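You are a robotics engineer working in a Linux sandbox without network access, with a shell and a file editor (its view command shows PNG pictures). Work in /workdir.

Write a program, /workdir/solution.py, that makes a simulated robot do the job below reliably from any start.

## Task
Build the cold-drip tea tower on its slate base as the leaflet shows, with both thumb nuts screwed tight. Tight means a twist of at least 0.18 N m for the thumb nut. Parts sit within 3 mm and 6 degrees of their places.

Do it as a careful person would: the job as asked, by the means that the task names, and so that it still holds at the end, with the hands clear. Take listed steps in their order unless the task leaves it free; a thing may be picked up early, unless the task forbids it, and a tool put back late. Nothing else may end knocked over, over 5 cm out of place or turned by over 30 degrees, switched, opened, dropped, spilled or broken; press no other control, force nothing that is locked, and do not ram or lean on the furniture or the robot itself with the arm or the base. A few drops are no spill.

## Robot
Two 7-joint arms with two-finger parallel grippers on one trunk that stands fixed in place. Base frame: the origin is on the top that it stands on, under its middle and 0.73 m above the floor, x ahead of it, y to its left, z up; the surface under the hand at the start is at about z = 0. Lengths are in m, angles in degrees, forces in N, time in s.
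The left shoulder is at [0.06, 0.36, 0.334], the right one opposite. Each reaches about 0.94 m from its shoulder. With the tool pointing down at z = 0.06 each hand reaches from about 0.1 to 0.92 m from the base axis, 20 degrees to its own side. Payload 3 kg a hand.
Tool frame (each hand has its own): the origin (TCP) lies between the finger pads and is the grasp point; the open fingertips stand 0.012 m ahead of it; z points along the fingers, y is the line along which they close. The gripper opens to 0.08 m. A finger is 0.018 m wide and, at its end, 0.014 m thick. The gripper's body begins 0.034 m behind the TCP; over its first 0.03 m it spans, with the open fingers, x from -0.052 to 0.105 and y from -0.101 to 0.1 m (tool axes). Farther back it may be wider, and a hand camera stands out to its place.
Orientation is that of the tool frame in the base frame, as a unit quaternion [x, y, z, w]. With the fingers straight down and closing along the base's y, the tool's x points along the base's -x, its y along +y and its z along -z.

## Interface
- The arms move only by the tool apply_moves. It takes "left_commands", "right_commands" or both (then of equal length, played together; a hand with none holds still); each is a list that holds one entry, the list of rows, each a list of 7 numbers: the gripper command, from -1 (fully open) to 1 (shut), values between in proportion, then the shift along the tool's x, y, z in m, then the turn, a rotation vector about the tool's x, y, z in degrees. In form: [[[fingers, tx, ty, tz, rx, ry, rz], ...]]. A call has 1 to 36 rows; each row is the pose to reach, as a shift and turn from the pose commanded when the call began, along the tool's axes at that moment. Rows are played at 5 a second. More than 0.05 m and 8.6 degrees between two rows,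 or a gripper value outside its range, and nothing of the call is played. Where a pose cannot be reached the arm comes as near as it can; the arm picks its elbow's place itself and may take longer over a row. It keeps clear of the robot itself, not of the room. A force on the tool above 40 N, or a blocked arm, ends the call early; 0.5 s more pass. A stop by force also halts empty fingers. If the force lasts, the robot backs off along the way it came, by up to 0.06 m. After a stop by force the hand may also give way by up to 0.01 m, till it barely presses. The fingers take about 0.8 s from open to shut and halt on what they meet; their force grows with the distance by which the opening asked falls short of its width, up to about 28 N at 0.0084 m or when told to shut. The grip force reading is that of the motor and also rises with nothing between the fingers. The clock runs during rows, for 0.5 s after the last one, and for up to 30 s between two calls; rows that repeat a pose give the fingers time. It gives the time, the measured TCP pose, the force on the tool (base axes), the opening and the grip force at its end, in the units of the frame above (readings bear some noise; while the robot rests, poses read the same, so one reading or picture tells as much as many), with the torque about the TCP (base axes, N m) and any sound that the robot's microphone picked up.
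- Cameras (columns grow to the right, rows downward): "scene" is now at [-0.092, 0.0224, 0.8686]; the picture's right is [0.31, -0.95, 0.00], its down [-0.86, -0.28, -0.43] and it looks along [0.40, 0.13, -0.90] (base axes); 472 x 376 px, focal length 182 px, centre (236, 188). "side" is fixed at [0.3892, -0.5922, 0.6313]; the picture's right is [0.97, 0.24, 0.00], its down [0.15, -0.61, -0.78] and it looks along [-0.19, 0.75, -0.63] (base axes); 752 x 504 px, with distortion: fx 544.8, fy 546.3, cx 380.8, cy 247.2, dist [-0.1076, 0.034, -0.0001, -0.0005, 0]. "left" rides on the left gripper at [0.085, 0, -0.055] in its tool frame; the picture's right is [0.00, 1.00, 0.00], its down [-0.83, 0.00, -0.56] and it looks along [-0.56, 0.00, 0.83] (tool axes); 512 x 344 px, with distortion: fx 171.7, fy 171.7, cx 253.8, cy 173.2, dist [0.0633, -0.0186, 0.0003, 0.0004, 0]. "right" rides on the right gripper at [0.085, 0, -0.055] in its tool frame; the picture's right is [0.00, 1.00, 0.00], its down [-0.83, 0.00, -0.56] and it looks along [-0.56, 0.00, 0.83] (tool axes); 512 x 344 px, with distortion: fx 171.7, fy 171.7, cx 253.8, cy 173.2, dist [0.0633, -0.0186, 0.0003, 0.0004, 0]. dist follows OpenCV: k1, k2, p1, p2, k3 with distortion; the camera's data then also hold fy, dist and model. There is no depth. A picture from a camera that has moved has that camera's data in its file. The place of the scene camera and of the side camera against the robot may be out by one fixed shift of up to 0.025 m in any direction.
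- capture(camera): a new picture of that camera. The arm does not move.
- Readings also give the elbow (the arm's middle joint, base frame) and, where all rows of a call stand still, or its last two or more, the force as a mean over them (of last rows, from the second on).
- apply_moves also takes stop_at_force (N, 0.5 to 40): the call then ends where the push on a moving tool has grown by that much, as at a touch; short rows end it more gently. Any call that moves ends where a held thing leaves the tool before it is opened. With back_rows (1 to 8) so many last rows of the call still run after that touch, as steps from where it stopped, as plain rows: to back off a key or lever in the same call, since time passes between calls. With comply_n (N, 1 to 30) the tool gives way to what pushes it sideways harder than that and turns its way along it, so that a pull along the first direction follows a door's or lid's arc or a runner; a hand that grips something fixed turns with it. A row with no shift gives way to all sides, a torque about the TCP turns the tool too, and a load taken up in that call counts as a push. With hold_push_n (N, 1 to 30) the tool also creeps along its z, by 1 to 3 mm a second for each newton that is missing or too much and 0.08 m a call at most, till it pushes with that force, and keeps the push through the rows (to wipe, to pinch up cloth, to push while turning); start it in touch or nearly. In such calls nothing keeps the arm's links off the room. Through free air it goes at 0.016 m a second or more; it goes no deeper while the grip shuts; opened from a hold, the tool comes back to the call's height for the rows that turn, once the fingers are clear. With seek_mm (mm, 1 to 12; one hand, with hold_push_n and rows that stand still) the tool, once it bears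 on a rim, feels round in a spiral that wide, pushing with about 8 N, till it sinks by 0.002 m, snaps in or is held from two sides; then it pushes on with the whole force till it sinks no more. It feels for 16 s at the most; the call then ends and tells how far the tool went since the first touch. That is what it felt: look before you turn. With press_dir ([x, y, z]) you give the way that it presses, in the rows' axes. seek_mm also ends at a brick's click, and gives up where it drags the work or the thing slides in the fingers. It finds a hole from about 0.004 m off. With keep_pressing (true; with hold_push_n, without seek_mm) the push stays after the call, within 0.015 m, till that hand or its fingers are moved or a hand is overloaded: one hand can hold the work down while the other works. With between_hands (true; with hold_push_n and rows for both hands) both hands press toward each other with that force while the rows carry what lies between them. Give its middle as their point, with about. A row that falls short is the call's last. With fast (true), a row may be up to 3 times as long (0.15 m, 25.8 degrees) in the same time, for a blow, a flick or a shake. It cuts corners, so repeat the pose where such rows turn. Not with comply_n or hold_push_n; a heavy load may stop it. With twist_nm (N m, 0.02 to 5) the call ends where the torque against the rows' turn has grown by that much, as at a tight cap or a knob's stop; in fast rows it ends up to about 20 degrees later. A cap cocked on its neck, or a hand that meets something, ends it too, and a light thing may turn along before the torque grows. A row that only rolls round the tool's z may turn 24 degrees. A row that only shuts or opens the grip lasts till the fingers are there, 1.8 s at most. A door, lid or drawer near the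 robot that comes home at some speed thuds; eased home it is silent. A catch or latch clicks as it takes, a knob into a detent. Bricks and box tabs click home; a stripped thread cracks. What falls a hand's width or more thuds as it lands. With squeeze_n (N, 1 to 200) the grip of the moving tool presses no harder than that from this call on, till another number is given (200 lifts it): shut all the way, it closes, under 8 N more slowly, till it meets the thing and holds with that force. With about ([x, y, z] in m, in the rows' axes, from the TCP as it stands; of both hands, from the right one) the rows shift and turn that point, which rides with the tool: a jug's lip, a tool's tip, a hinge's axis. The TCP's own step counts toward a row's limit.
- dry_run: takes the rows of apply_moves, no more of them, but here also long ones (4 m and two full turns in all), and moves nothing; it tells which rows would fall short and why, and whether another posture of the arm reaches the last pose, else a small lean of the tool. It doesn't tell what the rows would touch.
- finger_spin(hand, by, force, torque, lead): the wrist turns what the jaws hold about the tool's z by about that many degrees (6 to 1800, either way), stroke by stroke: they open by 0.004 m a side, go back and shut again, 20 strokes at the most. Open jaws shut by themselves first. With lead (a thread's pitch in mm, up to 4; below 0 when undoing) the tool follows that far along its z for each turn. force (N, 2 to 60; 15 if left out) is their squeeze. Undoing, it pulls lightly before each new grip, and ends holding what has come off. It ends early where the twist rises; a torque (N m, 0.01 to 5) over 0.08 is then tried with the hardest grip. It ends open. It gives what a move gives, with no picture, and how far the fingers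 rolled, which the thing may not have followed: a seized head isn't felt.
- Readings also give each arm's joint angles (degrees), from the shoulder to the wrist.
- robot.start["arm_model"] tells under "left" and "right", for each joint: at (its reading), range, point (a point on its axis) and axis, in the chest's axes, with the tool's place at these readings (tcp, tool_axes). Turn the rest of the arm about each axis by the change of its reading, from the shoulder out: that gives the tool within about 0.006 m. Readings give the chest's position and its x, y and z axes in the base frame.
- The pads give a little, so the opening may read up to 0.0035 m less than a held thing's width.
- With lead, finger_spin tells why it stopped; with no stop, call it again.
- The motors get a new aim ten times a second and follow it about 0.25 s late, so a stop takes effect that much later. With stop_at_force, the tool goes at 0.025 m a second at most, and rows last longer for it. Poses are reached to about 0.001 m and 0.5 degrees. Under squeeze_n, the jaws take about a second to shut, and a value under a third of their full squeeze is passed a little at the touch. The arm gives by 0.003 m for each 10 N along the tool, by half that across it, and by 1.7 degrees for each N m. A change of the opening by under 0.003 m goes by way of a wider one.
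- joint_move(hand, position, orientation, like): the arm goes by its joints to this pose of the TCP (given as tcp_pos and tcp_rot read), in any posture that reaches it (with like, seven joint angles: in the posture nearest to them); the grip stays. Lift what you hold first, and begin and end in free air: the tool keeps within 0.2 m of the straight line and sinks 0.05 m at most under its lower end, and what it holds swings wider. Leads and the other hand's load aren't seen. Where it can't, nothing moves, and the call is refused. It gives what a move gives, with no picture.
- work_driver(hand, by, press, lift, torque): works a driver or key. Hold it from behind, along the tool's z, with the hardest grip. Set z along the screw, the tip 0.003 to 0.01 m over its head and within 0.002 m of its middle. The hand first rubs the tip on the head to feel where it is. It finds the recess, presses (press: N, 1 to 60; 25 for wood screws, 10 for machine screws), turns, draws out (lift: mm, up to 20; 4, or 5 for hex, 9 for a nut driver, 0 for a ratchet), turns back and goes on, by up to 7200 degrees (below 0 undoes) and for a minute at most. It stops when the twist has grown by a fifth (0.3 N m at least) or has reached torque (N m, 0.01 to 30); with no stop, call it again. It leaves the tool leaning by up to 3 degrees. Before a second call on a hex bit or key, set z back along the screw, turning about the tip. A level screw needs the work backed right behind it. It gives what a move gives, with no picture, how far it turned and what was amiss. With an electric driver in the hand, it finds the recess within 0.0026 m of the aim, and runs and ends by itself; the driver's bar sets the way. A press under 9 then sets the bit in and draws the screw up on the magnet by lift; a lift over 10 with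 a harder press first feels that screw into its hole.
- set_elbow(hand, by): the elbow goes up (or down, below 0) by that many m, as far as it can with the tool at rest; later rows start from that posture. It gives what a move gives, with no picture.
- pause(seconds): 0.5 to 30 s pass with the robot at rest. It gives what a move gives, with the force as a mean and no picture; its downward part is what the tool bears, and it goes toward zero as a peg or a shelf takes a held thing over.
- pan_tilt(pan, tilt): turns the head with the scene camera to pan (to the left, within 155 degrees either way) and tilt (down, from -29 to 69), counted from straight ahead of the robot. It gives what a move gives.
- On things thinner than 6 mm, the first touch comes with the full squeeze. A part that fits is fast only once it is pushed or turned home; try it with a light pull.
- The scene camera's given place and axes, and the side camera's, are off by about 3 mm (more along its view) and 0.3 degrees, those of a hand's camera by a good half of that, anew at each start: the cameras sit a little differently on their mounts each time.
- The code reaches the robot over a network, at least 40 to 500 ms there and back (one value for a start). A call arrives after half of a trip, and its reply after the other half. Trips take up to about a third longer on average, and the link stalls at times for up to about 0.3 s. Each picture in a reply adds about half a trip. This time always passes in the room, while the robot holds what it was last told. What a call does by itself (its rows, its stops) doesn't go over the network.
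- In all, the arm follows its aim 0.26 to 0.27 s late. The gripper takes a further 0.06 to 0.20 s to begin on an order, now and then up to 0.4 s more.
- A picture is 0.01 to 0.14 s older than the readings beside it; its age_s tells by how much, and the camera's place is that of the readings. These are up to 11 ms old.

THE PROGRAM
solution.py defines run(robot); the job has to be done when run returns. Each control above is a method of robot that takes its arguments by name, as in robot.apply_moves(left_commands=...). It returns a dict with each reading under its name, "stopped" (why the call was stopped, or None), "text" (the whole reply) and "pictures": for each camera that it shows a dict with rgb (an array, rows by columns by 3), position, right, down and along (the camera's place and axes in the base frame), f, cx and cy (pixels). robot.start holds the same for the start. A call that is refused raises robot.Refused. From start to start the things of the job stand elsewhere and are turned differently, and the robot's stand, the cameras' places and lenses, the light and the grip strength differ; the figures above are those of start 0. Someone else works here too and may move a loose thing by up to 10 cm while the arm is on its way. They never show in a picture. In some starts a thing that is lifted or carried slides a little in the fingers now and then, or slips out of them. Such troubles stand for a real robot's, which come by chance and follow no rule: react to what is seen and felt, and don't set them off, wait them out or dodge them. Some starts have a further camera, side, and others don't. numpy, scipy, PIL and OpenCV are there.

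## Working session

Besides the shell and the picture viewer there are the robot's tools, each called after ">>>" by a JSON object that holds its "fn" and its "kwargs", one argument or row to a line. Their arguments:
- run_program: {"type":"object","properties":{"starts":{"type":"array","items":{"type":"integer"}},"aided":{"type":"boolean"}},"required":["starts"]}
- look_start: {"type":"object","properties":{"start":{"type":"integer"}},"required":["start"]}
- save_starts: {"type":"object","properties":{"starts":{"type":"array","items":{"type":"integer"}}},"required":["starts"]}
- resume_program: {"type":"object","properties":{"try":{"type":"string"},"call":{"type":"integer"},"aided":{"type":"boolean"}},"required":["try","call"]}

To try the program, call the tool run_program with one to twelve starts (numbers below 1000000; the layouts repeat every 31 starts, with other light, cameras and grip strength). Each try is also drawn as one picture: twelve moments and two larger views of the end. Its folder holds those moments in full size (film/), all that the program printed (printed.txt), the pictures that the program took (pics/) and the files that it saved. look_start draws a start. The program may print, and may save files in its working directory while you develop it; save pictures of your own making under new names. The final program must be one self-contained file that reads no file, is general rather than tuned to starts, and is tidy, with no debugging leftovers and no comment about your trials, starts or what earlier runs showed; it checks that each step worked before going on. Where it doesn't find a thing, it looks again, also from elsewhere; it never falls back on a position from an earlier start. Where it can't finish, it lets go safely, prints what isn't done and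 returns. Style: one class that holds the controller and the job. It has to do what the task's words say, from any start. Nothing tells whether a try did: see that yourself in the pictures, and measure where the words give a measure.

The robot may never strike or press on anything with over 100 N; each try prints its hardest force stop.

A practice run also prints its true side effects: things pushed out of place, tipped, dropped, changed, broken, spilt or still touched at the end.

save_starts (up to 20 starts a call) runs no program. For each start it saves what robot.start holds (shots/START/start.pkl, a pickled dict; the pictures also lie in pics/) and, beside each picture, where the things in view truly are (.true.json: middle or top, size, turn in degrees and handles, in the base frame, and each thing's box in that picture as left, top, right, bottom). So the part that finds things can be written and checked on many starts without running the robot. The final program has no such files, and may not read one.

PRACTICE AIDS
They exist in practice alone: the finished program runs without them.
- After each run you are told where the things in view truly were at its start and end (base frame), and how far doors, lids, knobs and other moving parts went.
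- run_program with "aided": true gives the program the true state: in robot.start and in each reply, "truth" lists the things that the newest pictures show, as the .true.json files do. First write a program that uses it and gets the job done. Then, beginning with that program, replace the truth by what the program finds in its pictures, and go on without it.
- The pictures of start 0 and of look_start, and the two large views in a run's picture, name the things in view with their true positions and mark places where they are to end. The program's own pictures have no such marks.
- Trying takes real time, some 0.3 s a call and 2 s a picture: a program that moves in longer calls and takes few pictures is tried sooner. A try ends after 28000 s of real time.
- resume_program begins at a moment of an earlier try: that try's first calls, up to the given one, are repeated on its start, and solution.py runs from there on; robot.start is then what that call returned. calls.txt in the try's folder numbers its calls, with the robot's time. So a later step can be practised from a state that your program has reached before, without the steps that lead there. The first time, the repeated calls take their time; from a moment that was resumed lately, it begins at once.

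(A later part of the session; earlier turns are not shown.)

```bash
cd /workdir && cat src/f_world.py
```

```text
    # ------------------------------------------------------------------ what stands where

    def standing(self, spot, foot=0.0):
        """The place (origin, axes) of an upright thing at a spot (x, y, yaw)."""
        return np.array([spot[0], spot[1], foot]), self.turn("z", np.radians(spot[2]))

    def resting(self, kind, tilt, spot):
        """The place of a part that rests on the table at a tilt, with its middle over a spot."""
        axes = self.turn("z", np.radians(spot[2])) @ self.turn("y", np.radians(tilt))
        return np.array([*spot[:2], self.waist(kind, tilt)]) - PARTS[kind][1] / 2 * axes[:, 2], axes

    @staticmethod
    def waist(kind, tilt):
        """The height of a resting part's middle."""
        return RESTS[kind][tilt][0] / 1000 if tilt else PARTS[kind][1] / 2

    def spot_of(self, place):
        return np.array([*place[0][:2], self.yaw_and_lean(place[1])[0]])

    def seat(self, along):
        """The spot that lies so far along the base from its middle."""
        return self.base + along * self.turn("z", np.radians(self.base[2]))[:, 0]

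    def bulk(self, kind, spot, foot=0.0, tilt=0):
        radius, height = PARTS[kind][:2]
        if tilt % 180:
            return [(*spot, max(height / 2, radius), radius, 0, foot, foot + self.waist(kind, tilt) + radius)]
        return [(*spot, 0, 0, radius, foot, foot + height)] + [(*spot, .07, 0, .017, foot, foot + height)] * (kind == "yoke")

    def fixtures(self):
        """The wall, the next table, the leaflet as a stack of slabs, and the base with all that is on it."""
        solids = [(0.3, -1.1, 0, 0.6, 0.5, 0, 0, 0.2), (1.29 if self.leaflet is None else self.leaflet[0] + 0.62, 0, 0, 0.5, 2, 0, 0, 2)]
        if self.leaflet is None:
            return solids + [(.64 + .28 * z, .1, 0, .15 - .28 * z, .45, 0, 0, z + .0265) for z in np.arange(.1, .26, .0265)]
        x, y, yaw = self.leaflet
        solids += [(x + .28 * z, y, yaw, .0965 - .28 * z, .22, 0, 0, z + .0265) for z in np.arange(0, .26, .0265)]
        if self.base is not None:
            solids += [(*self.base, .1, .06, 0, 0, .02)] + [(*self.seat(along), 0, 0, .004, 0, .139) for along in (-.07, .07)]
            for kind, along, _, foot in self.built:
                solids += self.bulk(kind, self.seat(along), foot)
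        return solids

    def top(self):
        """The height of the tallest thing that is known to be near the robot."""
        return max([0.14] + [foot + PARTS[kind][1] for kind, *_, foot in self.built])

    def clutter(self, *but):
        return [solid for part in self.loose if not any(part is other for other in but)
                for solid in self.bulk(part["kind"], part["spot"], 0, part["tilt"])]

    def taken(self, *but):
        """Where a loose part cannot be: the room of all other things."""
        hidden = [(*self.leaflet + (.15, 0, 0), .2, .21, 0, 0, .1), (-.05, 0, 0, .05, 0, .075, 0, .1)]
        return self.stand() + self.fixtures() + self.clutter(*but) + hidden

    def missing(self, kind):
        """How many parts of a kind are neither built in nor known to be on the table."""
        return sum(step[0] == kind for step in STEPS[len(self.built):]) - sum(part["kind"] == kind for part in self.loose)

    def forget(self, part):
        self.loose = [other for other in self.loose if other is not part]

    def lose(self, part, how):
        """Leaves it to the next survey to find a part that may have fallen over."""
        self.forget(part)
        self.upset.add(part["kind"])
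        raise RuntimeError(f"the {part['kind']} {how}")

    def parking(self, hand):
        point = np.array([-0.06, 0.9 * SIDE[hand], 0.36])
        return point, self.bearing(hand, point)

    def surroundings(self, hand, *but):
        """All that the hand could meet while the other one is parked."""
        other = HANDS[hand == "left"]
        point, yaw = self.parking(other)
        parked = self.posture(other, point[None], np.array([yaw]), np.zeros(1))[0]
        return self.robot_solids(hand, parked) + self.fixtures() + self.clutter(*but)

    # ------------------------------------------------------------------ getting about

    def give_up(self, hand, point, rot):
        """Keeps later plans away from a pose that the hand could not get to."""
        self.barred.append((hand, point, rot))
        raise RuntimeError(f"the {hand} hand did not get through")

    def swing(self, hand, point, rot, joints):
        """Moves by the joints to a pose in a posture; returns whether the robot could."""
        try:
            self.call("joint_move", hand=hand, position=point.tolist(), like=np.degrees(joints).tolist(),
                      orientation=Rotation.from_matrix(rot).as_quat().tolist())
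        except self.robot.Refused:
            return False
        self.check_grip(hand)
        return True

    def straighten(self, hand):
        """Brings the elbow back upright in small steps, with the tool at rest."""
        point, rot = self.order[hand]
        yaw, lean = self.yaw_and_lean(rot)
        goal, room = self.posture(hand, point[None], np.array([yaw]), np.array([lean]))
        steps = max(int(np.abs(goal[0] - self.joints(hand)).max() / 0.7 + 0.5), 1) if room[0] > 0 else 0
        for joints in np.linspace(self.joints(hand), goal[0], steps + 1)[1:]:
            if not self.swing(hand, point, rot, joints):
                break
        if self.gap(self.pose(hand), self.order[hand]) > 0.0025:
            self.order[hand] = self.pose(hand)

    def leg(self, hand, point, yaw, lean):
        """Tries to get to the pose over the top of anything that may stand on the table; returns whether it did."""
        ceiling = 0.14 if self.base is None else 0.08
        solids = self.robot_solids(hand) + self.fixtures() + [(.3, .1, 0, .45, .6, 0, 0, ceiling)]
        way = self.route(hand, point, yaw, lean, solids)
        stopped = self.play(hand, way + way[-1:] * 2) if way else "not there"
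        self.note("leg", point, yaw, lean, way and len(way), stopped)
        if stopped not in (None, "not there"):
            raise RuntimeError(f"the {hand} hand was held up: {stopped}")
        if not stopped:
            self.order[hand] = way[-1]
        self.straighten(hand)
        return not stopped

    def come_out(self, hand, point, yaw, lean):
        """Goes to a free place high over the table, on the side of a pose that is hard to get to or away from."""
        bearing = np.clip(self.bearing(hand, point), -55, 55)
        yaw, lean = bearing + self.twist(hand, point, yaw), np.clip(lean, 0, 35)
        point = SHOULDER[hand] + self.turn("z", np.radians(bearing)) @ (0.42, 0, 0.09)
        if not self.leg(hand, point, yaw, lean):
            # From above the tower, the robot may be left to find the way by its joints.
            self.rise(hand, max(0.42 - self.pose(hand)[0][2], 0))
            if self.pose(hand)[0][2] > self.top() + 0.06 + 0.08 * bool(self.held):
                self.swing(hand, point, self.attitude(yaw, lean), self.posture(hand, point[None], np.array([yaw]), np.array([lean]))[0][0])
                self.order[hand] = self.pose(hand)

    def travel(self, hand, point, yaw, lean=0.0):
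        """Goes to the pose, by a detour if need be."""
        start = self.order[hand][0], *self.yaw_and_lean(self.order[hand][1])
        for detour in (None, None, start, (point, yaw, lean)):
            if detour:
                self.come_out(hand, *detour)
            if self.leg(hand, point, yaw, lean):
                return
        self.give_up(hand, point, self.attitude(yaw, lean))

    def park(self, hand):
        point, yaw = self.parking(hand)
        if np.linalg.norm(self.pose(hand)[0] - point) > 0.03:
            self.travel(hand, point, yaw)

    def use(self, hand):
        self.park(HANDS[hand == "left"])

    def settle(self, hand, point, rot):
        """Goes straight to the pose."""
        for _ in range(2):
            stopped = self.slide(hand, point, rot, 0.015)
            if stopped not in (None, "not there"):
                raise RuntimeError(f"the {hand} hand was held up: {stopped}")
            if self.gap(self.pose(hand), (point, rot)) < 0.0025:
                return
        self.give_up(hand, point, rot)

    def rise(self, hand, by):
        stopped = by and self.slide(hand, self.order[hand][0] + by * UP, step=0.015)
        if stopped and stopped != "not there":
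            raise RuntimeError(f"the {hand} hand was held up: {stopped}")

    def grip(self, hand, opening, **options):
        self.opening[hand] = opening
        self.play(hand, [self.order[hand]], **options)

    # ------------------------------------------------------------------ looking

    def view(self, hand):
        picture = self.call("capture", camera=hand)["pictures"][hand]
        return self.develop(hand, picture, self.pose(hand), self.state[hand + "_grip_width"])

    def view_from(self, hand, eye, yaw, lean, target):
        """A list with a picture of the target, from as near to the asked place as the arm can go; empty if it can't."""
        out, swing, leans = (grid.ravel() for grid in np.meshgrid(np.arange(-.15, .16, .05), np.arange(-60, 61, 20),
                                                                  (0, 10, 22, 34, 46)))
        eyes = eye + np.outer(out, self.turn("z", np.radians(self.bearing(hand, eye)))[:, 0])
        rots = self.attitude(yaw + swing, leans)
        points = eyes - rots @ CAMERA[0]
        rays = (target - eyes) / np.linalg.norm(target - eyes, axis=1, keepdims=True)
        aside = np.degrees(np.arccos(np.clip((rays * (rots @ CAMERA[1])).sum(1), -1, 1)))
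        joints, room = self.posture(hand, points, yaw + swing, leans)
        gaps = self.clearance(hand, joints, self.surroundings(hand), 0.08)
        cost = 300 * np.abs(out) + 0.5 * np.abs(swing) + 0.3 * np.abs(leans - lean) + 2 * np.maximum(aside - 26, 0)
        cost[(room < 5) | (gaps < 0.03) | (aside > 40)] = np.inf
        best = np.argmin(cost)
        if np.isinf(cost[best]):
            return []
        self.use(hand)
        self.opening[hand] = 0.08
        dip = max(0.125 - points[best, 2], 0)
        try:
            self.travel(hand, points[best] + dip * UP, yaw + swing[best], leans[best])
        except RuntimeError:
            return []
        self.rise(hand, -dip)
        view = self.view(hand)
        self.rise(hand, dip)
        return [view]

    def overview(self, hand, shift=0.0):
        views = []
        for x, y, yaw in SURVEY[hand]:
            views += self.view_from(hand, np.array([x - shift, y + shift, 0.42]), yaw + 500 * shift, 34, np.array([x, y, 0]))
        return views

    def close_views(self, target, height):
        """Two pictures of a point from different sides and from that height over it, or else from higher up."""
        views = []
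        hands = sorted(HANDS, key=lambda hand: abs(np.linalg.norm((target - SHOULDER[hand])[:2]) - 0.5))
        for z, hand, swing in ((height + more, hand, swing) for more in (0, 0.04, 0.1) for hand in hands for swing in (-50, 50)):
            if len(views) < 2:
                yaw = self.bearing(hand, target) + swing
                views += self.view_from(hand, target + self.turn("z", np.radians(yaw)) @ (-0.35 * z, 0, z), yaw, 10, target)
        return views

    def take_stock(self, views):
        """Looks for the leaflet, the base and the parts that are missing; returns whether all are now known."""
        if self.leaflet is None:
            score, spot = self.search(SIGNS["leaflet"], views, (.45, .8, -.35, .55))[0]
            if score < 0.4:
                return False
            self.leaflet = spot
        if self.base is None:
            score, spot = self.search(SIGNS["base"], views, TABLE, self.stand() + self.fixtures())[0]
            if score < 0.5:
                return False
            self.base = self.spot_of(self.fit(SHAPES["base"], self.standing(spot), views, FLAT * 5)[0])
        for kind in PARTS:
            decoys = [(*spot, 0, 0, 0.01, 0, 0.01) for what, spot in self.decoys if what == kind]
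            for _ in range(self.missing(kind)):
                tilts = [0] + [tilt for tilt in RESTS.get(kind, ()) if kind in self.upset and (kind, tilt) in SIGNS]
                window = WHOLE_TABLE if kind in self.upset else TABLE
                score, spot, tilt = max(((*self.search(self.looks(SIGNS, kind, tilt), views, window, self.taken() + decoys)[0], tilt)
                                         for tilt in tilts), key=lambda item: item[0])
                self.note("stock", kind, tilt, score, spot)
                if score > 0.4:
                    self.loose.append(dict(kind=kind, spot=spot, tilt=tilt, unsure=kind in self.upset))
        return not any(self.missing(kind) for kind in PARTS)

    @staticmethod
    def looks(table, kind, tilt):
        return table.get((kind, tilt), table[kind])

    def survey(self):
        """Looks over the table, and again from elsewhere while something is missing."""
        views = []
        for shift in (0, 0.06, -0.06):
            for hand in HANDS:
                views += self.overview(hand, shift)
            if views and self.take_stock(views):
                return
            self.decoys = self.decoys if shift == 0 else []
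            self.upset |= {kind for kind in PARTS if shift and self.missing(kind)}
        if self.base is None:
            raise RuntimeError("the slate base and the leaflet were not both found")

    def calibrate(self, hand):
        """Learns how the hand's camera sits on its mount, from pictures of the base out of three directions."""
        views, middle = [], np.array([*self.base[:2], 0.02])
        for swing, height, lean in ((-90, 0.28, 10), (0, 0.22, 0), (90, 0.28, 10)):
            yaw = self.bearing(hand, middle) + swing
            views += self.view_from(hand, middle + self.turn("z", np.radians(yaw)) @ (-0.04, 0, height), yaw, lean, middle)
        if views:
            self.find_base(views)
            place, _ = self.fit(SHAPES["base"], self.standing(self.base), views, FLAT + STEADY, calibrate=True)
            self.base = self.spot_of(place)

    def tower(self):
        """The shape of the base with all that is on it."""
        shape = {colour: list(drums) for colour, drums in SHAPES["base"].items()}
        for kind, along, _, level in self.built:
            for colour, drums in SHAPES[kind].items():
                shape.setdefault(colour, []).extend(np.add(drums, 1000 * np.array([along, 0, 0, 0, level, level])))
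        return shape

    def past_load(self, view):
        """The view without what the held part hides."""
        if not self.held:
            return view
        origin, axes = self.joined(view["tool"], self.held["place"])
        free = view["free"].copy()
        for *_, half_x, half_y, radius, foot, top in self.bulk(self.held["part"]["kind"], np.zeros(3)):
            corners = np.vstack([self.loop(0, half_x, half_y, radius + 0.001, 40) + z * UP for z in (foot, top)])
            cv2.fillConvexPoly(free, cv2.convexHull(np.round(self.project(view, origin + corners @ axes.T)).astype(np.int32)), 0)
        return dict(view, free=free)

    def find_base(self, views):
        """Brings the base's spot up to date, also if it has been moved."""
        shape, views = self.tower(), [self.past_load(view) for view in views]
        place, met = self.fit(shape, self.standing(self.base), views, FLAT)
        if met < 0.3:
            x, y, yaw = self.base
            spot = self.search(SIGNS["base"], views, (x - .13, x + .13, y - .13, y + .13))[0][1]
            spot[2] = yaw + (spot[2] - yaw + 90) % 180 - 90
            other, better = self.fit(shape, self.standing(spot), views, FLAT * 5, (9, 5, 2.5, 2))
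            if better > met + 0.1:
                place, met = other, better
        self.note("basemet", met)
        if met < 0.15:
            raise RuntimeError("the base is not where it was")
        self.base = self.spot_of(place)

    def match(self, kind, tilt, spot, views):
        """Fits a part that rests at a tilt near a spot; returns the share of its outline that is met, and its spot."""
        middle, slack = PARTS[kind][1] / 2 * UP, FLAT * (2, 2, 0, 0, 0, 8 if tilt else 2)
        (origin, axes), met = self.fit(self.looks(SHAPES, kind, tilt), self.resting(kind, tilt, spot), views, slack,
                                       (8, 5) * bool(tilt) + (5, 2.5, 2), pivot=middle, level=True)
        return met, self.spot_of((origin + axes @ middle, axes))

    def find(self, part, views):
        """Brings a loose part's spot up to date; returns whether the pictures show it."""
        kind, tilt, (x, y, yaw) = part["kind"], part["tilt"], part["spot"]
        for reach in (0.012, 0.13):
            found = self.search(self.looks(SIGNS, kind, tilt), views, (x - reach, x + reach, y - reach, y + reach), self.taken(part))
            fits = []
            for score, spot in found + [(0, part["spot"].copy())]:
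                spot[2] = yaw + (spot[2] - yaw + 90) % 180 - 90 if kind == "yoke" else yaw
                fits.append((*self.match(kind, tilt, spot, views), score))
            met, spot, score = max(fits, key=lambda item: item[0] + 0.1 * item[2])
            self.note("seen", kind, reach, met, score)
            if met > (0.25 if score > 0.35 else 0.28 if np.hypot(spot[0] - x, spot[1] - y) < 0.006 else 0.5):
                part["spot"] = spot
                return True
        return False

    def how_it_lies(self, part, views):
        """The best fit of a part at any tilt, as (merit, tilt, spot)."""
        kind, (x, y, _) = part["kind"], part["spot"]
        fits = [(0, 0, part["spot"])]
        for tilt in (0, *RESTS.get(kind, ())):
            signs = self.looks(SIGNS, kind, tilt)
            for score, spot in self.search(signs, views, (x - .07, x + .07, y - .07, y + .07), self.taken(part),
                                           4 if len(signs[1]) > 1 else 1):
                for yaw in range(0, 360, 30) if tilt % 180 and len(signs[1]) == 1 else spot[2:]:
                    met, fitted = self.match(kind, tilt, (*spot[:2], yaw), views)
                    self.note("lies", kind, tilt, met, score, fitted)
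                    fits.append((met * score, tilt, fitted))
        merit, tilt, spot = max(fits, key=lambda item: item[0])
        if kind == "thumb nut" and tilt != 90:
            # Its outline is much the same either way up, but upside down it shows its dark hole.
            rings = np.array([self.loop(0, 0, 0, radius, 16) + (*spot[:2], PARTS[kind][1]) for radius in (0.003, 0.0072)])
            inner, outer = np.prod([self.sample(view["rgb"], self.project(view, rings)).mean((1, 2)) for view in views], axis=0)
            self.note("hole", (inner / outer) ** (1 / len(views)))
            tilt = 180 if inner < 0.58 ** len(views) * outer else 0
        return merit, tilt, spot

    def examine(self, part):
        """Looks closely at a part that may have fallen over."""
        views = self.close_views(np.array([*part["spot"][:2], 0.02]), 0.08 + PARTS[part["kind"]][1])
        if views:
            merit, tilt, spot = self.how_it_lies(part, views)
            if merit < 0.15:
                self.decoys.append((part["kind"], part["spot"]))
                self.lose(part, "is not where it seemed to be")
            part.update(tilt=tilt, spot=spot, unsure=False)
```

```bash
cd /workdir && cat src/g_job.py
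```

```text
    # ------------------------------------------------------------------ planning

    @staticmethod
    def fingertip(lean):
        """How far the fingers reach below the grip."""
        return 0.012 * np.cos(np.radians(lean)) + 0.009 * np.sin(np.radians(abs(lean)))

    def holds(self, kind, lean):
        """The ways to hold an upright part: where the grip is (in the axes of the tool's yaw), its yaws and its width."""
        height, width = PARTS[kind][2] + self.fingertip(lean), PARTS[kind][3]
        if kind != "yoke":
            return [(np.array([0, 0, height]), ALL_ROUND, width)]
        return [(np.array([0, aside, height]), np.array([skew, skew + 180.0]), width)
                for skew in (0, 20, -20, 40, -40) for aside in (-0.0325, 0.0325)]

    def turnings(self, kind, tilt, goal):
        """The ways to take a part and to set it down at a tilt, each as (hold, lean) before and after."""
        if not tilt:
            # A leaning hand takes the part nearer to its fingertips, which leaves it more room.
            shy = {lean: np.sin(np.radians(lean)) * np.array([0.006, 0, 0.003 * np.sign(lean)]) for lean in LEANS}
            return [(((grip + shy[lean], *rest), lean),) * 2 for lean in LEANS for grip, *rest in self.holds(kind, lean)]
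        middle, ways = self.waist(kind, tilt) * UP, []
        along = (RESTS[kind][tilt][1] / 1000 - PARTS[kind][1] / 2) * UP
        # A fallen lid is taken by its rim.
        width = 2 * PARTS[kind][0] if kind == "lid" else PARTS[kind][3]
        for sign, lean in ((sign, lean) for sign in (1, -1) for lean in LEANS if tilt > 120 or abs(sign * tilt - lean) < 105):
            grip = middle + self.turn("y", np.radians(sign * tilt)) @ along
            grip[2] = max(grip[2], self.fingertip(lean) + 0.002)
            # Both ends of a pillar are alike.
            facing = np.array([0.0, 180] if kind == "pillar" else [90.0 - 90 * sign])
            ideal = lean + sign * (goal - tilt)
            later = np.clip(ideal, -25 if kind == "thumb nut" else -35, 55 if goal or PARTS[kind][1] < 0.05 else 70)
            if abs(later - ideal) > 11.5:
                continue
            after = self.waist(kind, goal) * UP + self.turn("y", np.radians(later - lean)) @ (grip - middle)
            # A part that is only moved may be taken askew, a slim one more so.
            for skew in (0, 25, -25, 45, -45)[:5 if width < 0.03 else 3] if goal == tilt < 180 and kind != "lid" else (0,):
                hold = self.turn("z", np.radians(-skew)) @ grip, facing + skew if tilt % 180 else ALL_ROUND, width
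                ways.append(((hold, lean), ((after, facing if goal % 180 else ALL_ROUND, width), later)))
        if 70 < goal == tilt < 100 and kind in ("drip valve", "leaf chamber"):
            # These two are short enough to be taken by their ends.
            hold = middle + 0.016 * UP, np.array([90.0, 270]), PARTS[kind][1]
            ways += [((hold, lean),) * 2 for lean in LEANS]
        return ways

    def merits(self, hand, hold, lean, spot, feet, solids):
        """For each of a hold's yaws, how well the hand has the part at a spot over a span of heights; below 0 if it can't."""
        yaws = spot[2] + hold[1]
        grips = np.array([*spot[:2], 0]) + self.turn("z", np.radians(yaws)) @ hold[0]
        points = np.vstack([grips + foot * UP for foot in np.linspace(*feet, 4)])
        joints, room = self.posture(hand, points, np.tile(yaws, 4), np.full(len(points), float(lean)))
        gap = self.clearance(hand, joints, solids, self.gape(hold)).reshape(4, -1).min(0)
        # The robot finds no way to a pose that has its wrist behind the mast.
        room = np.minimum(room, 115 - np.degrees(joints[:, 0])).reshape(4, -1).min(0)
        comfort = np.minimum(gap, 0.04) + 0.0005 * np.minimum(room, 25) - 2e-5 * np.abs(self.twist(hand, grips, yaws))
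        return np.minimum(np.minimum(gap / 0.015, (room - 2) / 8), 1 + comfort)

    def stance(self, hand, hold, lean, spot, feet, solids):
        """The merit of the hold's best yaw, and that yaw; one amid other good ones is preferred."""
        merits = self.merits(hand, hold, lean, spot, feet, solids)
        best = np.argmax(merits + 0.03 * sum(np.roll(np.clip(merits, -1, 1), by) for by in (-2, -1, 1, 2)))
        return merits[best], hold[1][best]

    @staticmethod
    def gape(hold):
        return min(hold[2] + 0.02, 0.08)

    def around_seat(self, hand, part, step):
        """The surroundings of a step's seat, without what is stacked under it."""
        seat = self.seat(step[1])[:2]
        return [solid for solid in self.surroundings(hand, part)
                if self.distance(np.array([*seat, solid[7]]), [solid]) > 0.04 * (solid[7] < step[3] + 0.001)]

    def approach(self, step):
        """The height of a part's foot from which it comes straight down onto its seat."""
        return max(step[2], 0.145) + 0.02

    def plan(self, part, step):
        """Chooses hand and hold, and whether the part goes to its seat or first to a handier spot; None if it can't be had."""
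        if part["tilt"]:
            return self.plan_relay(part, HANDS)[1]
        kind, seat, feet = part["kind"], self.seat(step[1]), (step[3], self.approach(step))
        merit, plan, placing = 0.1, None, {hand: -9 for hand in HANDS}
        for lean in (lean for lean in LEANS if abs(lean) <= (25 if kind == "thumb nut" else 35)):
            for hand in HANDS:
                here, there = self.surroundings(hand, part), self.around_seat(hand, part, step)
                for rank, hold in enumerate(self.holds(kind, lean)):
                    pick, pick_yaw = self.stance(hand, hold, lean, part["spot"], (0, LIFT), here)
                    put, put_yaw = self.stance(hand, hold, lean, seat, feet, there)
                    placing[hand] = max(placing[hand], put - 0.01 * abs(lean))
                    worth = min(pick, put) + 0.1 * (pick + put) - 0.006 * abs(lean) - 0.02 * (rank // 2)
                    if worth > merit:
                        merit, plan = worth, dict(hand=hand, lean=lean, hold=hold, pick_yaw=pick_yaw, put_yaw=put_yaw, relay=None)
            if merit > 0.95:
                return plan
        placer = max(HANDS, key=placing.get)
        if placing[placer] < -0.25:
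            raise RuntimeError(f"the seat of the {kind} is out of reach")
        ease, other = self.plan_relay(part, [placer])
        return other if plan is None or 1.2 * min(ease, placing[placer]) - 0.5 > merit else plan

    def takings(self, part, goal, *gone):
        """The ways to take a part towards a tilt with some things gone, best first: (merit, plan, hold and lean after)."""
        kind, ways = part["kind"], []
        for hand in HANDS:
            here = self.surroundings(hand, part, *gone)
            for (hold, lean), after in self.turnings(kind, part["tilt"], goal):
                merit, yaw = self.stance(hand, hold, lean, part["spot"], (0, LIFT), here)
                ways.append((merit, dict(hand=hand, lean=lean, hold=hold, pick_yaw=yaw), after))
        return sorted(ways, key=lambda way: 0.002 * abs(way[1]["lean"]) + 5 * abs(way[1]["hold"][0][1]) - way[0])

    @staticmethod
    def goals(kind, tilt):
        """The tilts at which a part may be set down, best first: nearer to upright by one turn of the hand, or as it is."""
        return (0,) if not tilt else (max(rest for rest in RESTS[kind] if rest < tilt) if tilt > 120 else 0, tilt)

    def plan_relay(self, part, takers, away=None):
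        """How well, and how, a part can be moved to a spot on the table from which one of the takers can go on."""
        merit, plan = 0.1, None
        for goal in self.goals(part["kind"], part["tilt"]):
            for pick, way, after in self.takings(part, goal)[:4]:
                if pick > merit + 0.05:
                    ease, relay = self.relay(part, way["hand"], *after, goal, takers, away)
                    if min(pick, ease) > merit:
                        merit, plan = min(pick, ease), dict(way, relay=relay)
            if merit > 0.3:
                break
        return merit, plan

    def make_room(self, part):
        """A neighbour that keeps the hands from a part, and the plan that takes it away."""
        others = sorted((other for other in self.loose if other is not part),
                        key=lambda other: -np.linalg.norm((other["spot"] - part["spot"])[:2]))
        enough = min(self.takings(part, part["tilt"], *others)[0][0], 0.3)
        blockers = others if enough > 0.15 else []
        for other in list(blockers):
            rest = [blocker for blocker in blockers if blocker is not other]
            if self.takings(part, part["tilt"], *rest)[0][0] >= enough:
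                blockers = rest
        for other in reversed(blockers):
            plan = self.plan_relay(other, HANDS, part["spot"])[1]
            if plan:
                return other, plan
        self.barred.clear()
        raise RuntimeError(f"the {part['kind']} is out of reach")

    def relay(self, part, hand, hold, lean, tilt, takers, away):
        """How well, and where, a hold can set a part down on a free spot that a taker can reach and that is far from away."""
        kind = part["kind"]
        here = {each: self.surroundings(each, part) for each in HANDS}
        spots = np.stack(np.meshgrid(np.arange(.1, .6, .02), np.arange(-.4, .58, .02), 0.0), -1).reshape(-1, 3)
        space = self.distance(spots + 0.01 * UP, here[hand]) - (0.087 if kind == "yoke" else PARTS[kind][:1 + bool(tilt)].max())
        scores = np.minimum(space, 0.14 if tilt else 0.08) - (space < 0.015)
        scores -= 0.03 * np.linalg.norm(spots[:, :2] - part["spot"][:2], axis=1)
        strain = {each: np.maximum(np.abs(np.linalg.norm((spots - SHOULDER[each])[:, :2], axis=1) - 0.53) - 0.16, 0) for each in HANDS}
        scores -= 0.5 * strain[hand] + np.min([strain[taker] for taker in takers], axis=0)
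        if away is not None:
            scores -= np.linalg.norm((spots - away)[:, :2], axis=1) < 0.24
        yaws = range(0, 360 if tilt % 180 else 180 if kind == "yoke" else 1, 45)
        onward = [take for take, _ in self.turnings(kind, tilt, self.goals(kind, tilt)[0]) if tilt or not take[1]][:4 if tilt else 2]
        best = (0, None)
        for _ in range(16):
            x, y, _ = spots[np.argmax(scores)]
            scores[np.hypot(spots[:, 0] - x, spots[:, 1] - y) < 0.05] = -9
            for spot in (np.array([x, y, yaw]) for yaw in yaws):
                ease, yaw = self.stance(hand, hold, lean, spot, (0, LIFT), here[hand])
                if ease > best[0]:
                    ease = min(ease, max(self.stance(taker, *take, spot, (0, LIFT), here[taker])[0]
                                         for taker in takers for take in onward))
                if ease > best[0]:
                    best = (ease, dict(hand=hand, hold=hold, lean=lean, tilt=tilt, spot=spot, yaw=yaw))
            if best[0] > (0.6 if part["tilt"] else 1) or scores.max() < -0.5:
                break
        return best

    def tool_at(self, plan, spot, yaw, foot):
        """The tool's pose when the planned hold has the part at a spot."""
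        yaw = spot[2] + yaw
        point = np.array([*spot[:2], foot]) + self.turn("z", np.radians(yaw)) @ plan["hold"][0]
        return point, self.attitude(yaw, plan["lean"])

    def go_over(self, plan, spot, yaw, foot):
        self.travel(plan["hand"], self.tool_at(plan, spot, yaw, foot)[0], spot[2] + yaw, plan["lean"])

    # ------------------------------------------------------------------ picking up

    def pick(self, part, plan):
        """Takes the part and lifts it; returns False if it has been moved and needs a new plan."""
        kind, hand, yaw = part["kind"], plan["hand"], plan["pick_yaw"]
        planned = part["spot"].copy()
        self.use(hand)
        self.opening[hand] = self.gape(plan["hold"])
        self.go_over(plan, planned, yaw, LIFT)
        for height in (LIFT,) if part["tilt"] else (LIFT, 0.03):
            if not self.find(part, [self.view(hand)]):
                self.decoys.append((kind, part["spot"]))
                self.lose(part, "is not where it was")
            if np.linalg.norm((part["spot"] - planned) * (1, 1, 0.001)) > 0.01:
                part["unsure"] = bool(part["tilt"])
                self.rise(hand, LIFT - height)
                return False
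            self.settle(hand, *self.tool_at(plan, part["spot"], yaw, 0.03))
        point, rot = self.tool_at(plan, part["spot"], yaw, 0)
        if self.sink(hand, point[2], 0.003):
            if self.pose(hand)[0][2] > point[2] + 0.005:
                self.lose(part, "was in the fingers' way")
            point[2] = self.pose(hand)[0][2] + 0.001
        self.settle(hand, point, rot)
        self.grip(hand, 0, squeeze_n=200)
        if abs(self.state[hand + "_grip_width"] - plan["hold"][2]) > (0.008 if part["tilt"] else 0.004):
            self.lose(part, "did not lie right between the fingers")
        self.note_hold(hand, part, plan)
        self.rise(hand, LIFT)
        return True

    def note_hold(self, hand, part, plan):
        """Notes where the part is between the fingers while it still stands on the table."""
        kind, view = part["kind"], self.view(hand)
        point, rot = view["tool"]
        spot = part["spot"].copy()
        if kind != "yoke":
            spot[:2] -= rot[:2, 1] * ((spot[:2] - point[:2]) @ rot[:2, 1])
            spot[2] = self.yaw_and_lean(rot)[0]
        place = self.resting(kind, part["tilt"], part["spot"] if part["tilt"] else spot)
        if kind == "yoke":
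            # The closing fingers may have turned it.
            seen, met = self.fit(SHAPES[kind], place, [view], FLAT)
            place = seen if met > 0.4 else place
        self.held = dict(hand=hand, part=part, plan=plan, place=self.within(view["tool"], place))
        self.held["seen"], self.held["met"] = self.in_fingers(view, self.held["place"])
        radius, height = PARTS[kind][:2]
        if kind == "yoke":
            balls = [((x, 0, 0.007), 0.017) for x in (-.07, -.04, .04, .07)] + [((0, y, 0.007), 0.017) for y in (-.022, .022)]
        else:
            balls = [((x * radius, y * radius, z), 0.3 * radius) for z in np.linspace(0.3 * radius, height - 0.3 * radius, 3)
                     for x, y in ((.7, 0), (-.7, 0), (0, .7), (0, -.7))]
        origin, axes = self.held["place"]
        self.load[hand] = [(*(origin + axes @ centre), size) for centre, size in balls]

    @staticmethod
    def within(frame, place):
        """A place as seen from a frame."""
        return frame[1].T @ (place[0] - frame[0]), frame[1].T @ place[1]

    @staticmethod
    def joined(frame, place):
        """A place given in a frame, as seen from outside."""
        return frame[0] + frame[1] @ place[0], frame[1] @ place[1]

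    def in_fingers(self, view, place):
        """The held part's place in the tool's frame, as the picture shows it, and the share of its outline that is met."""
        kind = self.held["part"]["kind"]
        slack = np.array([.002, .0003, .002, .003, .03, 0]) + (kind == "yoke") * np.array([0, .001, 0, .03, 0, .05])
        place, met = self.fit(SHAPES[kind], self.joined(view["tool"], place), [view], slack,
                              pivot=-place[1].T @ place[0])
        return self.within(view["tool"], place), met

    # ------------------------------------------------------------------ putting down

    def sink(self, hand, height, step, force=3):
        """Goes straight down to a height; returns whether it touched something on the way."""
        return self.slide(hand, [*self.order[hand][0][:2], height], step=step, stop_at_force=force) not in (None, "not there")

    def lower(self, hand, foot, step=0.002, force=3):
        """Lowers the held part till its foot is at a height; returns whether it touched something on the way."""
        return self.sink(hand, self.pose(hand)[0][2] + foot - self.foot(hand), step, force)

    def push_home(self, hand, entry, home):
        """Lowers the held part as long as it keeps going; returns the height at which its foot came to rest."""
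        if entry - home > 0.015:
            if self.lower(hand, entry - 0.008, force=2) and self.foot(hand) < entry + 0.002:
                return self.foot(hand)
            self.lower(hand, home + 0.006, 0.004, force=10)
        last = np.inf
        while self.lower(hand, home - 0.006, force=4):
            foot = self.foot(hand)
            if foot < home + 0.0015 or foot > last - 0.0007:
                return foot
            last = foot
        raise RuntimeError("the part met nothing at its seat")

    def slide_on(self, hand, entry, home):
        """Starts a pillar on its rod and lets it down in a grip so light that the rod can lead it; returns its foot's height."""
        if not self.lower(hand, entry - 0.008, force=2) or self.foot(hand) > entry + 0.002:
            self.lower(hand, entry - 0.01, force=4)
        if self.foot(hand) < entry - 0.004:
            self.lower(hand, entry - 0.025, force=8)
        foot = self.foot(hand)
        if foot > entry - 0.015:
            return foot
        self.load[hand] = self.held = None
        self.grip(hand, 0, squeeze_n=2)
        self.sink(hand, self.pose(hand)[0][2] + home - foot - 0.001, 0.004, force=6)
        return home

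    def carry(self, hand, spot, foot):
        """Brings the held part's foot right over a spot, with the part upright."""
        self.settle(hand, *self.aim(hand, spot, foot))

    def release(self, hand):
        self.load[hand] = self.held = None
        self.grip(hand, min(self.state[hand + "_grip_width"] + 0.014, 0.08))

    def aim(self, hand, spot, foot):
        """The tool's pose, at about its present yaw, that has the held part upright at a spot."""
        origin, axes = self.held["place"]
        yaw = self.spot_of((origin, self.order[hand][1] @ axes))[2]
        if self.held["part"]["kind"] == "yoke":
            yaw += (spot[2] - yaw + 90) % 180 - 90
        rot = self.turn("z", np.radians(yaw)) @ axes.T
        return np.array([*spot[:2], foot]) - rot @ origin, rot

    def foot(self, hand):
        return self.joined(self.pose(hand), self.held["place"])[0][2]

    def check_hold(self, view):
        """Follows the part if it has slid or tilted in the fingers."""
        held, kind = self.held, self.held["part"]["kind"]
        before = held["seen"]
        fits = [(*self.in_fingers(view, (before[0] + slid * UP, before[1])), slid) for slid in (0, 0.004, 0.008)]
        seen, met, _ = max(fits, key=lambda fit: fit[1] - 8 * fit[2])
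        self.note("hold", met, self.within(before, seen))
        if met < 0.7 * held["met"]:
            return
        if kind not in ("pillar", "yoke"):
            # Their pictures tell nothing sure along the line of sight, so only a slide along the fingers is taken.
            middle = np.mean([drum[4:] for drums in SHAPES[kind].values() for drum in drums]) / 1000
            old, new = (origin + middle * axes[:, 2] - CAMERA[0] for origin, axes in (before, seen))
            slid = new[2] * old[0] / new[0] - old[2]
            seen = before[0] + slid * (slid > 0.002) * UP, before[1]
            self.note("slid", slid)
        held.update(seen=seen, place=self.joined(held["place"], self.within(before, seen)))

    def set_down(self, relay):
        """Sets the held part down on the table."""
        hand, part = relay["hand"], self.held["part"]
        self.go_over(relay, relay["spot"], relay["yaw"], LIFT)
        height = relay["hold"][0][2]
        if not self.sink(hand, height + 0.02, 0.005):
            self.sink(hand, height - 0.005, 0.002)
        if self.pose(hand)[0][2] > height + 0.015:
            raise RuntimeError(f"the {part['kind']} met something on its way down")
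        self.release(hand)
        part.update(spot=relay["spot"], tilt=relay["tilt"], unsure=bool(part["tilt"]))
        self.rise(hand, LIFT)

    def insert(self, plan, step):
        """Lines the held part up with its seat and lowers it home, feeling round for the way in if need be."""
        kind, along, entry, rest = step
        hand = plan["hand"]
        self.go_over(plan, self.seat(along), plan["put_yaw"], self.approach(step))
        self.line_up(hand, along, self.approach(step))
        centre, deepest, tries = np.zeros(3), entry - 0.003, 0
        while tries < len(NUDGES):
            self.carry(hand, self.seat(along) + centre, entry + 0.008)
            nudge = centre + self.turn("z", np.radians(self.seat(along)[2] + plan["put_yaw"])) @ NUDGES[tries]
            self.line_up(hand, along, entry + 0.007, nudge)
            foot = (self.slide_on if kind == "pillar" else self.push_home)(hand, entry, rest)
            self.note("lowered", foot - rest, nudge * (1000, 1000, 1))
            if foot < rest + 0.0025:
                return
            tries += 1
            if foot < deepest:
                # It went in part of the way, so the seat lies where the part now is.
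                self.check_hold(self.view(hand))
                origin, axes = self.joined(self.pose(hand), self.held["place"])
                centre = np.array([*(origin + axes[:, 2] * (entry - foot) / 2 - self.seat(along))[:2], nudge[2]])
                deepest, tries = foot - 0.006, 1
            self.rise(hand, entry + 0.008 - self.foot(hand))
            if abs(self.yaw_and_lean(self.order[hand][1])[1] - plan["lean"]) > 10:
                break
        raise RuntimeError(f"the {kind} did not go in")

    def line_up(self, hand, along, foot, nudge=0):
        """Looks at the base and the held part, and brings the part over its seat."""
        view = self.view(hand)
        self.find_base([view])
        self.check_hold(view)
        self.carry(hand, self.seat(along) + nudge, foot)

    def note(self, *what):
        pass
```

```bash
cd /workdir && cat src/h_main.py src/z_run.py.txt dev/harness.py dev/lg.sh dev/sb.sh dev/build.sh dev/res.sh dev/ed.py
```

```text
    # ------------------------------------------------------------------ the nuts

    def stroke(self, hand, step):
        """The yaw from which the hand can turn furthest clockwise on a nut, and how far."""
        seat = self.seat(step[1])
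        yaws = self.bearing(hand, seat) - 45 * SIDE[hand] + np.arange(130, -131, -10)
        hold = np.zeros(3), yaws - seat[2], PARTS[step[0]][3]
        good = self.merits(hand, hold, 0, seat, (NUT_GRIP, 0.2), self.around_seat(hand, None, step)) > 0.9
        bounds = np.flatnonzero(np.diff(np.r_[0, good, 0])).reshape(-1, 2)
        first, end = bounds[np.argmax(np.diff(bounds))] if len(bounds) else (0, 1)
        return yaws[first], min(yaws[first] - yaws[end - 1], 170)

    def roll(self, hand, angle, pace, goal=None, **options):
        """Turns the tool clockwise about its own axis, or back; returns why it was stopped, or None."""
        point, rot = self.order[hand]
        shift = 0 if goal is None else goal - point
        shares = np.linspace(0, 1, int(abs(angle) / pace) + 2)[1:]
        return self.play(hand, [(point + t * shift, rot @ self.turn("z", np.radians(t * angle))) for t in shares], **options)

    def wind_back(self, hand, point, yaw):
        """Rolls the open fingers back round the nut for the next stroke."""
        self.opening[hand] = 0.04
        self.roll(hand, -((yaw - self.yaw_and_lean(self.order[hand][1])[0] + 60) % 360 - 60), 22, point)

    def tighten(self, hand, point, yaw):
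        """Twists the nut with the hardest grip; returns whether the wrist felt it resist well over what is asked."""
        for twist in (0.36, 0.27):
            self.wind_back(hand, point, yaw)
            self.grip(hand, 0, squeeze_n=200)
            if abs(self.state[hand + "_grip_width"] - PARTS["thumb nut"][3]) > 0.004:
                raise RuntimeError("the fingers did not close on the thumb nut")
            stopped = self.roll(hand, 40, 2, twist_nm=twist)
            self.grip(hand, 0.04)
            self.note("tighten", twist, stopped)
            if stopped and "torque grew" in stopped:
                return True
        return False

    def screw(self, step, last):
        """Runs a nut that sits on its rod down stroke by stroke, and tightens it."""
        strokes = {hand: self.stroke(hand, step) for hand in HANDS}
        hand = max(HANDS, key=lambda hand: strokes[hand][1] + 60 * (hand == last))
        yaw, span = strokes[hand]
        if span < 30:
            raise RuntimeError("there is no room to turn the thumb nut")
        self.use(hand)
        self.opening[hand] = 0.046
        self.travel(hand, np.array([*self.seat(step[1])[:2], 0.19]), yaw)
        view = self.view(hand)
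        self.find_base([view])
        if not self.shows(step, [view]):
            self.confirm([])
            return
        self.settle(hand, np.array([*self.seat(step[1])[:2], 0.17]), self.attitude(yaw))
        if self.sink(hand, NUT_GRIP, 0.003):
            raise RuntimeError("the fingers met something beside the thumb nut")
        point, turned = np.array([*self.seat(step[1])[:2], NUT_GRIP]), 0
        while turned < 4000:
            reply = self.call("finger_spin", hand=hand, by=float(span), lead=LEAD, force=10, torque=0.25)
            turned += reply.get("fingers rolled", 0)
            self.order[hand] = self.pose(hand)
            if "nothing" in str(reply["stopped"]):
                raise RuntimeError("the fingers lost the thumb nut")
            # The fingers swing round the nut's axis, so it lies about halfway between the ends of a stroke.
            point[:2] = (point[:2] + self.pose(hand)[0][:2]) / 2
            if (reply["stopped"] or turned > 2400) and self.tighten(hand, point, yaw):
                self.built[-1] = (*step[:3], NUT_TIGHT)
                self.note("turned", turned)
                self.rise(hand, 0.06)
                self.note("placed", self.view(hand))
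                return
            turned += 30 * bool(reply["stopped"])
            self.wind_back(hand, point, yaw)
        raise RuntimeError("the thumb nut did not get tight")

    # ------------------------------------------------------------------ the job

    def shows(self, step, views):
        """Whether the pictures show a step's part on its seat."""
        kind, along, _, foot = step
        place = self.standing(self.seat(along), foot)
        seen, met = self.fit(SHAPES[kind], place, views, np.array([.001, .001, .002 if kind == "thumb nut" else .001, 0, 0, 0]))
        self.note("shows", kind, met, 1000 * (seen[0] - place[0]))
        return met > 0.3 and np.linalg.norm((seen[0] - place[0])[:2]) < 0.003

    def confirm(self, views):
        """Checks that the last part is on its seat, also from other sides; if it isn't, its step is open again."""
        kind, along, _, foot = step = self.built[-1]
        if views and self.shows(step, views):
            return
        for view in self.close_views(np.array([*self.seat(along)[:2], foot + PARTS[kind][1]]), 0.13):
            self.find_base([view])
            if self.shows(step, [view]):
                return
        self.built.pop()
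        self.upset.add(kind)
        raise RuntimeError(f"the {kind} is not to be seen on its seat")

    def add(self, step):
        """Takes a part to its seat, or to a handier spot on the table; returns the hand that did it."""
        kind = step[0]
        if self.missing(kind):
            # A part that has slipped and is nowhere on the table may have dropped into its seat.
            self.built.append(step)
            return self.confirm([])
        part = min((part for part in self.loose if part["kind"] == kind),
                   key=lambda part: np.linalg.norm(part["spot"][:2] - self.seat(step[1])[:2]))
        if part["unsure"]:
            self.examine(part)
        plan = self.plan(part, step)
        if plan is None:
            part, plan = self.make_room(part)
        hand = plan["hand"]
        self.note("plan", step, part, plan)
        if not self.pick(part, plan):
            return hand
        if plan["relay"]:
            self.set_down(plan["relay"])
            return hand
        self.insert(plan, step)
        self.release(hand)
        self.forget(part)
        self.built.append(step)
        self.rise(hand, max(0.06, 0.17 - self.pose(hand)[0][2]))
        view = self.view(hand)
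        self.note("placed", view)
        # The filter is hidden in the chamber, so the depth at which it was felt to rest is its check.
        if kind != "filter":
            self.confirm([view])
        return hand

    def loose_nut(self):
        return bool(self.built) and self.built[-1][0] == "thumb nut" and self.built[-1][3] > NUT_TIGHT

    def let_go(self):
        """Puts what is held back where it was taken from, and takes the open hands up."""
        if self.held:
            plan, part = self.held["plan"], self.held["part"]
            self.rise(plan["hand"], max(0.16 - self.foot(plan["hand"]), 0))
            self.set_down(dict(plan, spot=part["spot"], tilt=part["tilt"], yaw=plan["pick_yaw"]))
            part["unsure"] = True
        for hand in HANDS:
            if self.opening[hand] == 0:
                self.release(hand)
            self.rise(hand, np.clip(0.34 - self.pose(hand)[0][2], 0, 0.12))

    def take_bearings(self):
        """Frees the hands and looks over the table; the first time, it also learns how the cameras sit."""
        self.let_go()
        self.survey()
        for hand in reversed(HANDS):
            if not self.mount[hand].any():
                self.calibrate(hand)

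    def build(self):
        """Works through the leaflet's steps, and starts over from a fresh look after each setback."""
        hand, setbacks, shaken = None, [], True
        for _ in range(120):
            try:
                if shaken:
                    self.take_bearings()
                    shaken = False
                if self.loose_nut():
                    self.screw(self.built[-1], hand)
                elif len(self.built) < len(STEPS):
                    hand = self.add(STEPS[len(self.built)])
                else:
                    return
            except (RuntimeError, self.robot.Refused) as trouble:
                print("Setback:", trouble)
                self.note("setback", trouble)
                setbacks.append(len(self.built))
                shaken = True
                if setbacks.count(len(self.built)) > 9:
                    return

    def withdraw(self):
        """Leaves with empty hands, well clear of the tower."""
        for action in (self.let_go, lambda: self.park("left"), lambda: self.park("right")):
            try:
                action()
            except (RuntimeError, self.robot.Refused) as trouble:
                print("Setback:", trouble)

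    def run(self):
        self.build()
        self.withdraw()
        undone = ["tighten the thumb nut"] * self.loose_nut() + [f"fit the {step[0]}" for step in STEPS[len(self.built):]]
        print("Not done: " + ", ".join(undone) if undone else "The tower is built and both thumb nuts are tight.")


def run(robot):
    TeaTower(robot).run()

import pickle, time, contextlib, traceback, base64
NAME = {'slate base': 'base', 'globe lid': 'lid'}
def mm(v): return np.round(np.array(v, float) * 1000, 1).tolist()
class Dev(TeaTower):
    KEEP = ('opening', 'load', 'mount', 'leaflet', 'base', 'loose', 'built', 'held', 'barred', 'decoys', 'upset')
    def __init__(s, robot):
        super().__init__(robot); s.shots = []; s.n = 0; s.marks = {}; s.tag = ''; s.seen = {}; s.f = open('log.txt', 'w', buffering=1)
    def say(s, *a): print(f"{s.n:4d} {s.state['t']:6.1f}", *a, file=s.f)
    def call(s, control, **a):
        r = super().call(control, **a); s.n += 1
        if control in ('capture',): return r
        h = a.get('hand') or ('left' if 'left_commands' in a else 'right' if 'right_commands' in a else None)
        if h is None: s.say(control, a, r.get('left_mean force'), r.get('right_mean force')); return r
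        st = s.state; p, R = s.pose(h); rows = a.get(h + '_commands', [[]])[0]
        opts = {k: v for k, v in a.items() if 'commands' not in k and k not in ('hand', 'position', 'orientation', 'like')}
        extra = {k: v for k, v in r.items() if k not in s.robot.start and 'joints allow' not in k and 'mean force' not in k and not k.startswith('stopped')}
        s.say('   ', h[0], control if not rows else f'{len(rows)}r', opts or '', 'p', mm(p), np.round(s.yaw_and_lean(R), 1).tolist(), 'F', st[h + '_force'], 'T', st[h + '_ft_torque'],
              'w', st[h + '_grip_width'], st[h + '_gripper_force'], 'q', np.round(st[h + '_joint angles']).astype(int).tolist(), (r['stopped'] or '')[:95], extra or '')
        return r
    def play(s, hand, poses, **o):
        r = super().play(hand, poses, **o)
        if not r: s.say('MISS', len(poses), mm(s.pose(hand)[0] - poses[-1][0]), np.round(Rotation.from_matrix(s.pose(hand)[1] @ poses[-1][1].T).as_rotvec(degrees=True), 2).tolist())
        return r
    def view(s, hand):
        v = super().view(hand); d = dict(s.state['pictures'][hand])
        who = [f.name for f in traceback.extract_stack()[-5:-1]]
        d.update(cam=hand, tag=who[-1], who=who, truth=s.state.get('truth'), n=s.n, t=s.state['t'], step=len(s.built), rgb=cv2.imencode('.png', d['rgb'])[1],
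                 belief=pickle.loads(pickle.dumps({k: getattr(s, k) for k in s.KEEP})))
        for t in d['truth'] or []: s.seen[t['name'], t['tilt'] > 3] = t
        for h in HANDS: d[h + '_pose'] = s.pose(h); d[h + '_w'] = s.state[h + '_grip_width']
        s.say('PIC', len(s.shots), hand, d['tag']); s.shots.append(d); return v
    def true(s, kind, near):
        ts = [t for t in s.state.get('truth') or [] if NAME.get(t['name'], t['name']) == kind]
        return min(ts, key=lambda t: np.linalg.norm(np.array(t['centre'][:2]) - near[:2])) if ts else None
    def err(s, kind, spot):
        t = s.true(kind, spot)
        if t is None: return ''
        return f"err {mm(spot[:2] - t['centre'][:2])}" + (f" {(spot[2] - t['yaw'] + 90) % 180 - 90:.1f}" if kind in ('base', 'yoke') else '') + f" z {t['foot_top_z']} tilt {t['tilt']}"
    def find_base(s, views):
        super().find_base(views); s.say('BASE', np.round(s.base, 4).tolist(), s.err('base', s.base))
    def find(s, part, views):
        old = part['spot'].copy(); r = super().find(part, views); s.say('FIND', part['kind'], r, 'moved', mm(part['spot'][:2] - old[:2]), s.err(part['kind'], part['spot'])); return r
    def take_stock(s, views):
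        r = super().take_stock(views); s.say('STOCK missing', r, 'leaflet', s.leaflet, 'base', s.base, [(p['kind'], mm(p['spot'][:2]), p['tilt']) for p in s.loose]); return r
    def calibrate(s, hand):
        super().calibrate(hand); s.say('CAL', hand, mm(s.mount[hand]), s.err('base', s.base))
    def examine(s, part):
        super().examine(part); s.say('EXAMINED', part['kind'], part['tilt'], part['spot'], s.err(part['kind'], part['spot']))
    def mark(s, name):
        s.marks[s.n] = pickle.dumps({k: getattr(s, k) for k in s.KEEP}); s.say('MARK', name)
    def add(s, step):
        s.mark(f'===== {step}'); return super().add(step)
    def take_bearings(s):
        s.mark('recover'); s.seen = {}; super().take_bearings(); s.say('TRUTH', [(t['name'], t['centre'], t['tilt']) for t in s.seen.values() if t['tilt'] > 3])
    def screw(s, *a):
        s.mark('screw'); return super().screw(*a)
    def note(s, what, *a):
        if what == 'plan':
            p = a[2]; s.say('PLAN', p['hand'], 'lean', p['lean'], 'yaws', p['pick_yaw'], p.get('put_yaw'), 'relay', p['relay'] and [p['relay'][k] for k in ('spot', 'tilt', 'lean', 'yaw')], 'at', mm(a[1]['spot'][:2]), a[1]['tilt'])
        elif what == 'hold':
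            k = s.held['part']['kind']; pl = s.joined(s.pose(s.held['hand']), s.held['place']); mid = pl[0] + pl[1][:, 2] * PARTS[k][1] / 2
            t = s.true(k, mid)
            s.say('HOLD', k, 'met %.2f' % a[0], 'change', mm(a[1][0]), np.round(Rotation.from_matrix(a[1][1]).as_rotvec(degrees=True), 1).tolist(),
                  t and f"err {mm(mid - t['centre'])} tilt {t['tilt']}")
        elif what == 'placed':
            k, along, _, rest = s.built[-1]; t = s.true(k, s.seat(along)); b = s.true('base', s.base)
            if t and b:
                u = np.array([np.cos(np.radians(b['yaw'])), np.sin(np.radians(b['yaw']))]); u *= np.sign(u @ s.turn('z', np.radians(s.base[2]))[:2, 0])
                s.say('PLACED', k, mm(np.array(t['centre'][:2]) - b['centre'][:2] - along * u), t['foot_top_z'], 'tilt', t['tilt'], 'yaw', t['yaw'], b['yaw'])
        else: s.say(what.upper(), *[np.round(x, 4) if isinstance(x, (float, np.ndarray)) else x for x in a])
    def main(s): s.run()
def run(robot):
    np.set_printoptions(suppress=True, linewidth=200, precision=4)
    s = Main(robot); t0 = time.process_time()
    if STATE: s.__dict__.update(pickle.loads(base64.b64decode(STATE)))
    try: s.main()
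    except Exception as e: s.say('EXC', traceback.format_exc()); print('EXC', repr(e))
    print('built', len(s.built), 'cpu', round(time.process_time() - t0))
    pickle.dump(s.shots, open('shots.pkl', 'wb')); pickle.dump(s.marks, open('marks.pkl', 'wb'))
STATE = None
Main = Dev
#!/bin/bash
# lg.sh run from to : compact log
sed -E "s/ T \[[^]]*\]//; s/'stop_at_force'/saf/; s/, the force on the tool changed.*/ TOUCH/; s/\{'(left|right) hand out of reach, approached as far as the arm can'/{OOR/; s/, /,/g" /workdir/runs/$1/log.txt | awk -v a=${2:-0} -v b=${3:-99999} '($1+0>=a && $1+0<=b && $1 ~ /^[0-9]+$/) || ($1 !~ /^[0-9]+$/ && b==99999)' | grep -v -E " PIC | MISS " | cut -c1-${W:-190}
#!/bin/bash
# sb.sh run k [before] : the calls before the k-th setback
n=$(grep "SETBACK" /workdir/runs/$1/log.txt | sed -n $2p | awk '{print $1}')
W=${W:-250} /workdir/dev/lg.sh $1 $((n-${3:-4})) $n | grep -v -E "LIES|MARK|SHOWS|PLACED" | sed -E 's/ F \[[^]]*\] w [0-9.]+ [0-9.]+//; s/stopped in row ([0-9]+).*/STOP \1/'; echo
#!/bin/bash
cd /workdir; cat src/[a-z]_*.py "$@" > solution.py
#!/bin/bash
# res.sh run mark main.py : build with the state of that mark
cd /workdir; python3 - "$@" <<'P'
import sys,pickle,base64
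m=pickle.load(open(f'/workdir/runs/{sys.argv[1]}/marks.pkl','rb')); print(sorted(m))
open('/workdir/tmp/state.py','w').write(f"STATE = {base64.b64encode(m[int(sys.argv[2])])!r}\n")
P
shift 2; dev/build.sh dev/harness.py "$@" tmp/state.py
def sub(p,a,b):
    p='/workdir/'+p; s=open(p).read(); assert s.count(a)==1,(p,a,s.count(a)); open(p,'w').write(s.replace(a,b))
def method(p,name,text):
    """replace the method of that name (with its decorator) by text"""
    import re
    p='/workdir/'+p; s=open(p).read(); m=re.search(r'(    @staticmethod\n)?    def '+name+r'\(',s); assert m,name
    n=re.search(r'\n\n(?=    (def |@|# ---)|\n*def |\n*\Z)',s[m.end():]); e=m.end()+n.start() if n else len(s)-1
    t=text.strip('\n')
    open(p,'w').write(s[:m.start()]+t+s[e:] if t else s[:m.start()]+s[e+2:])
```

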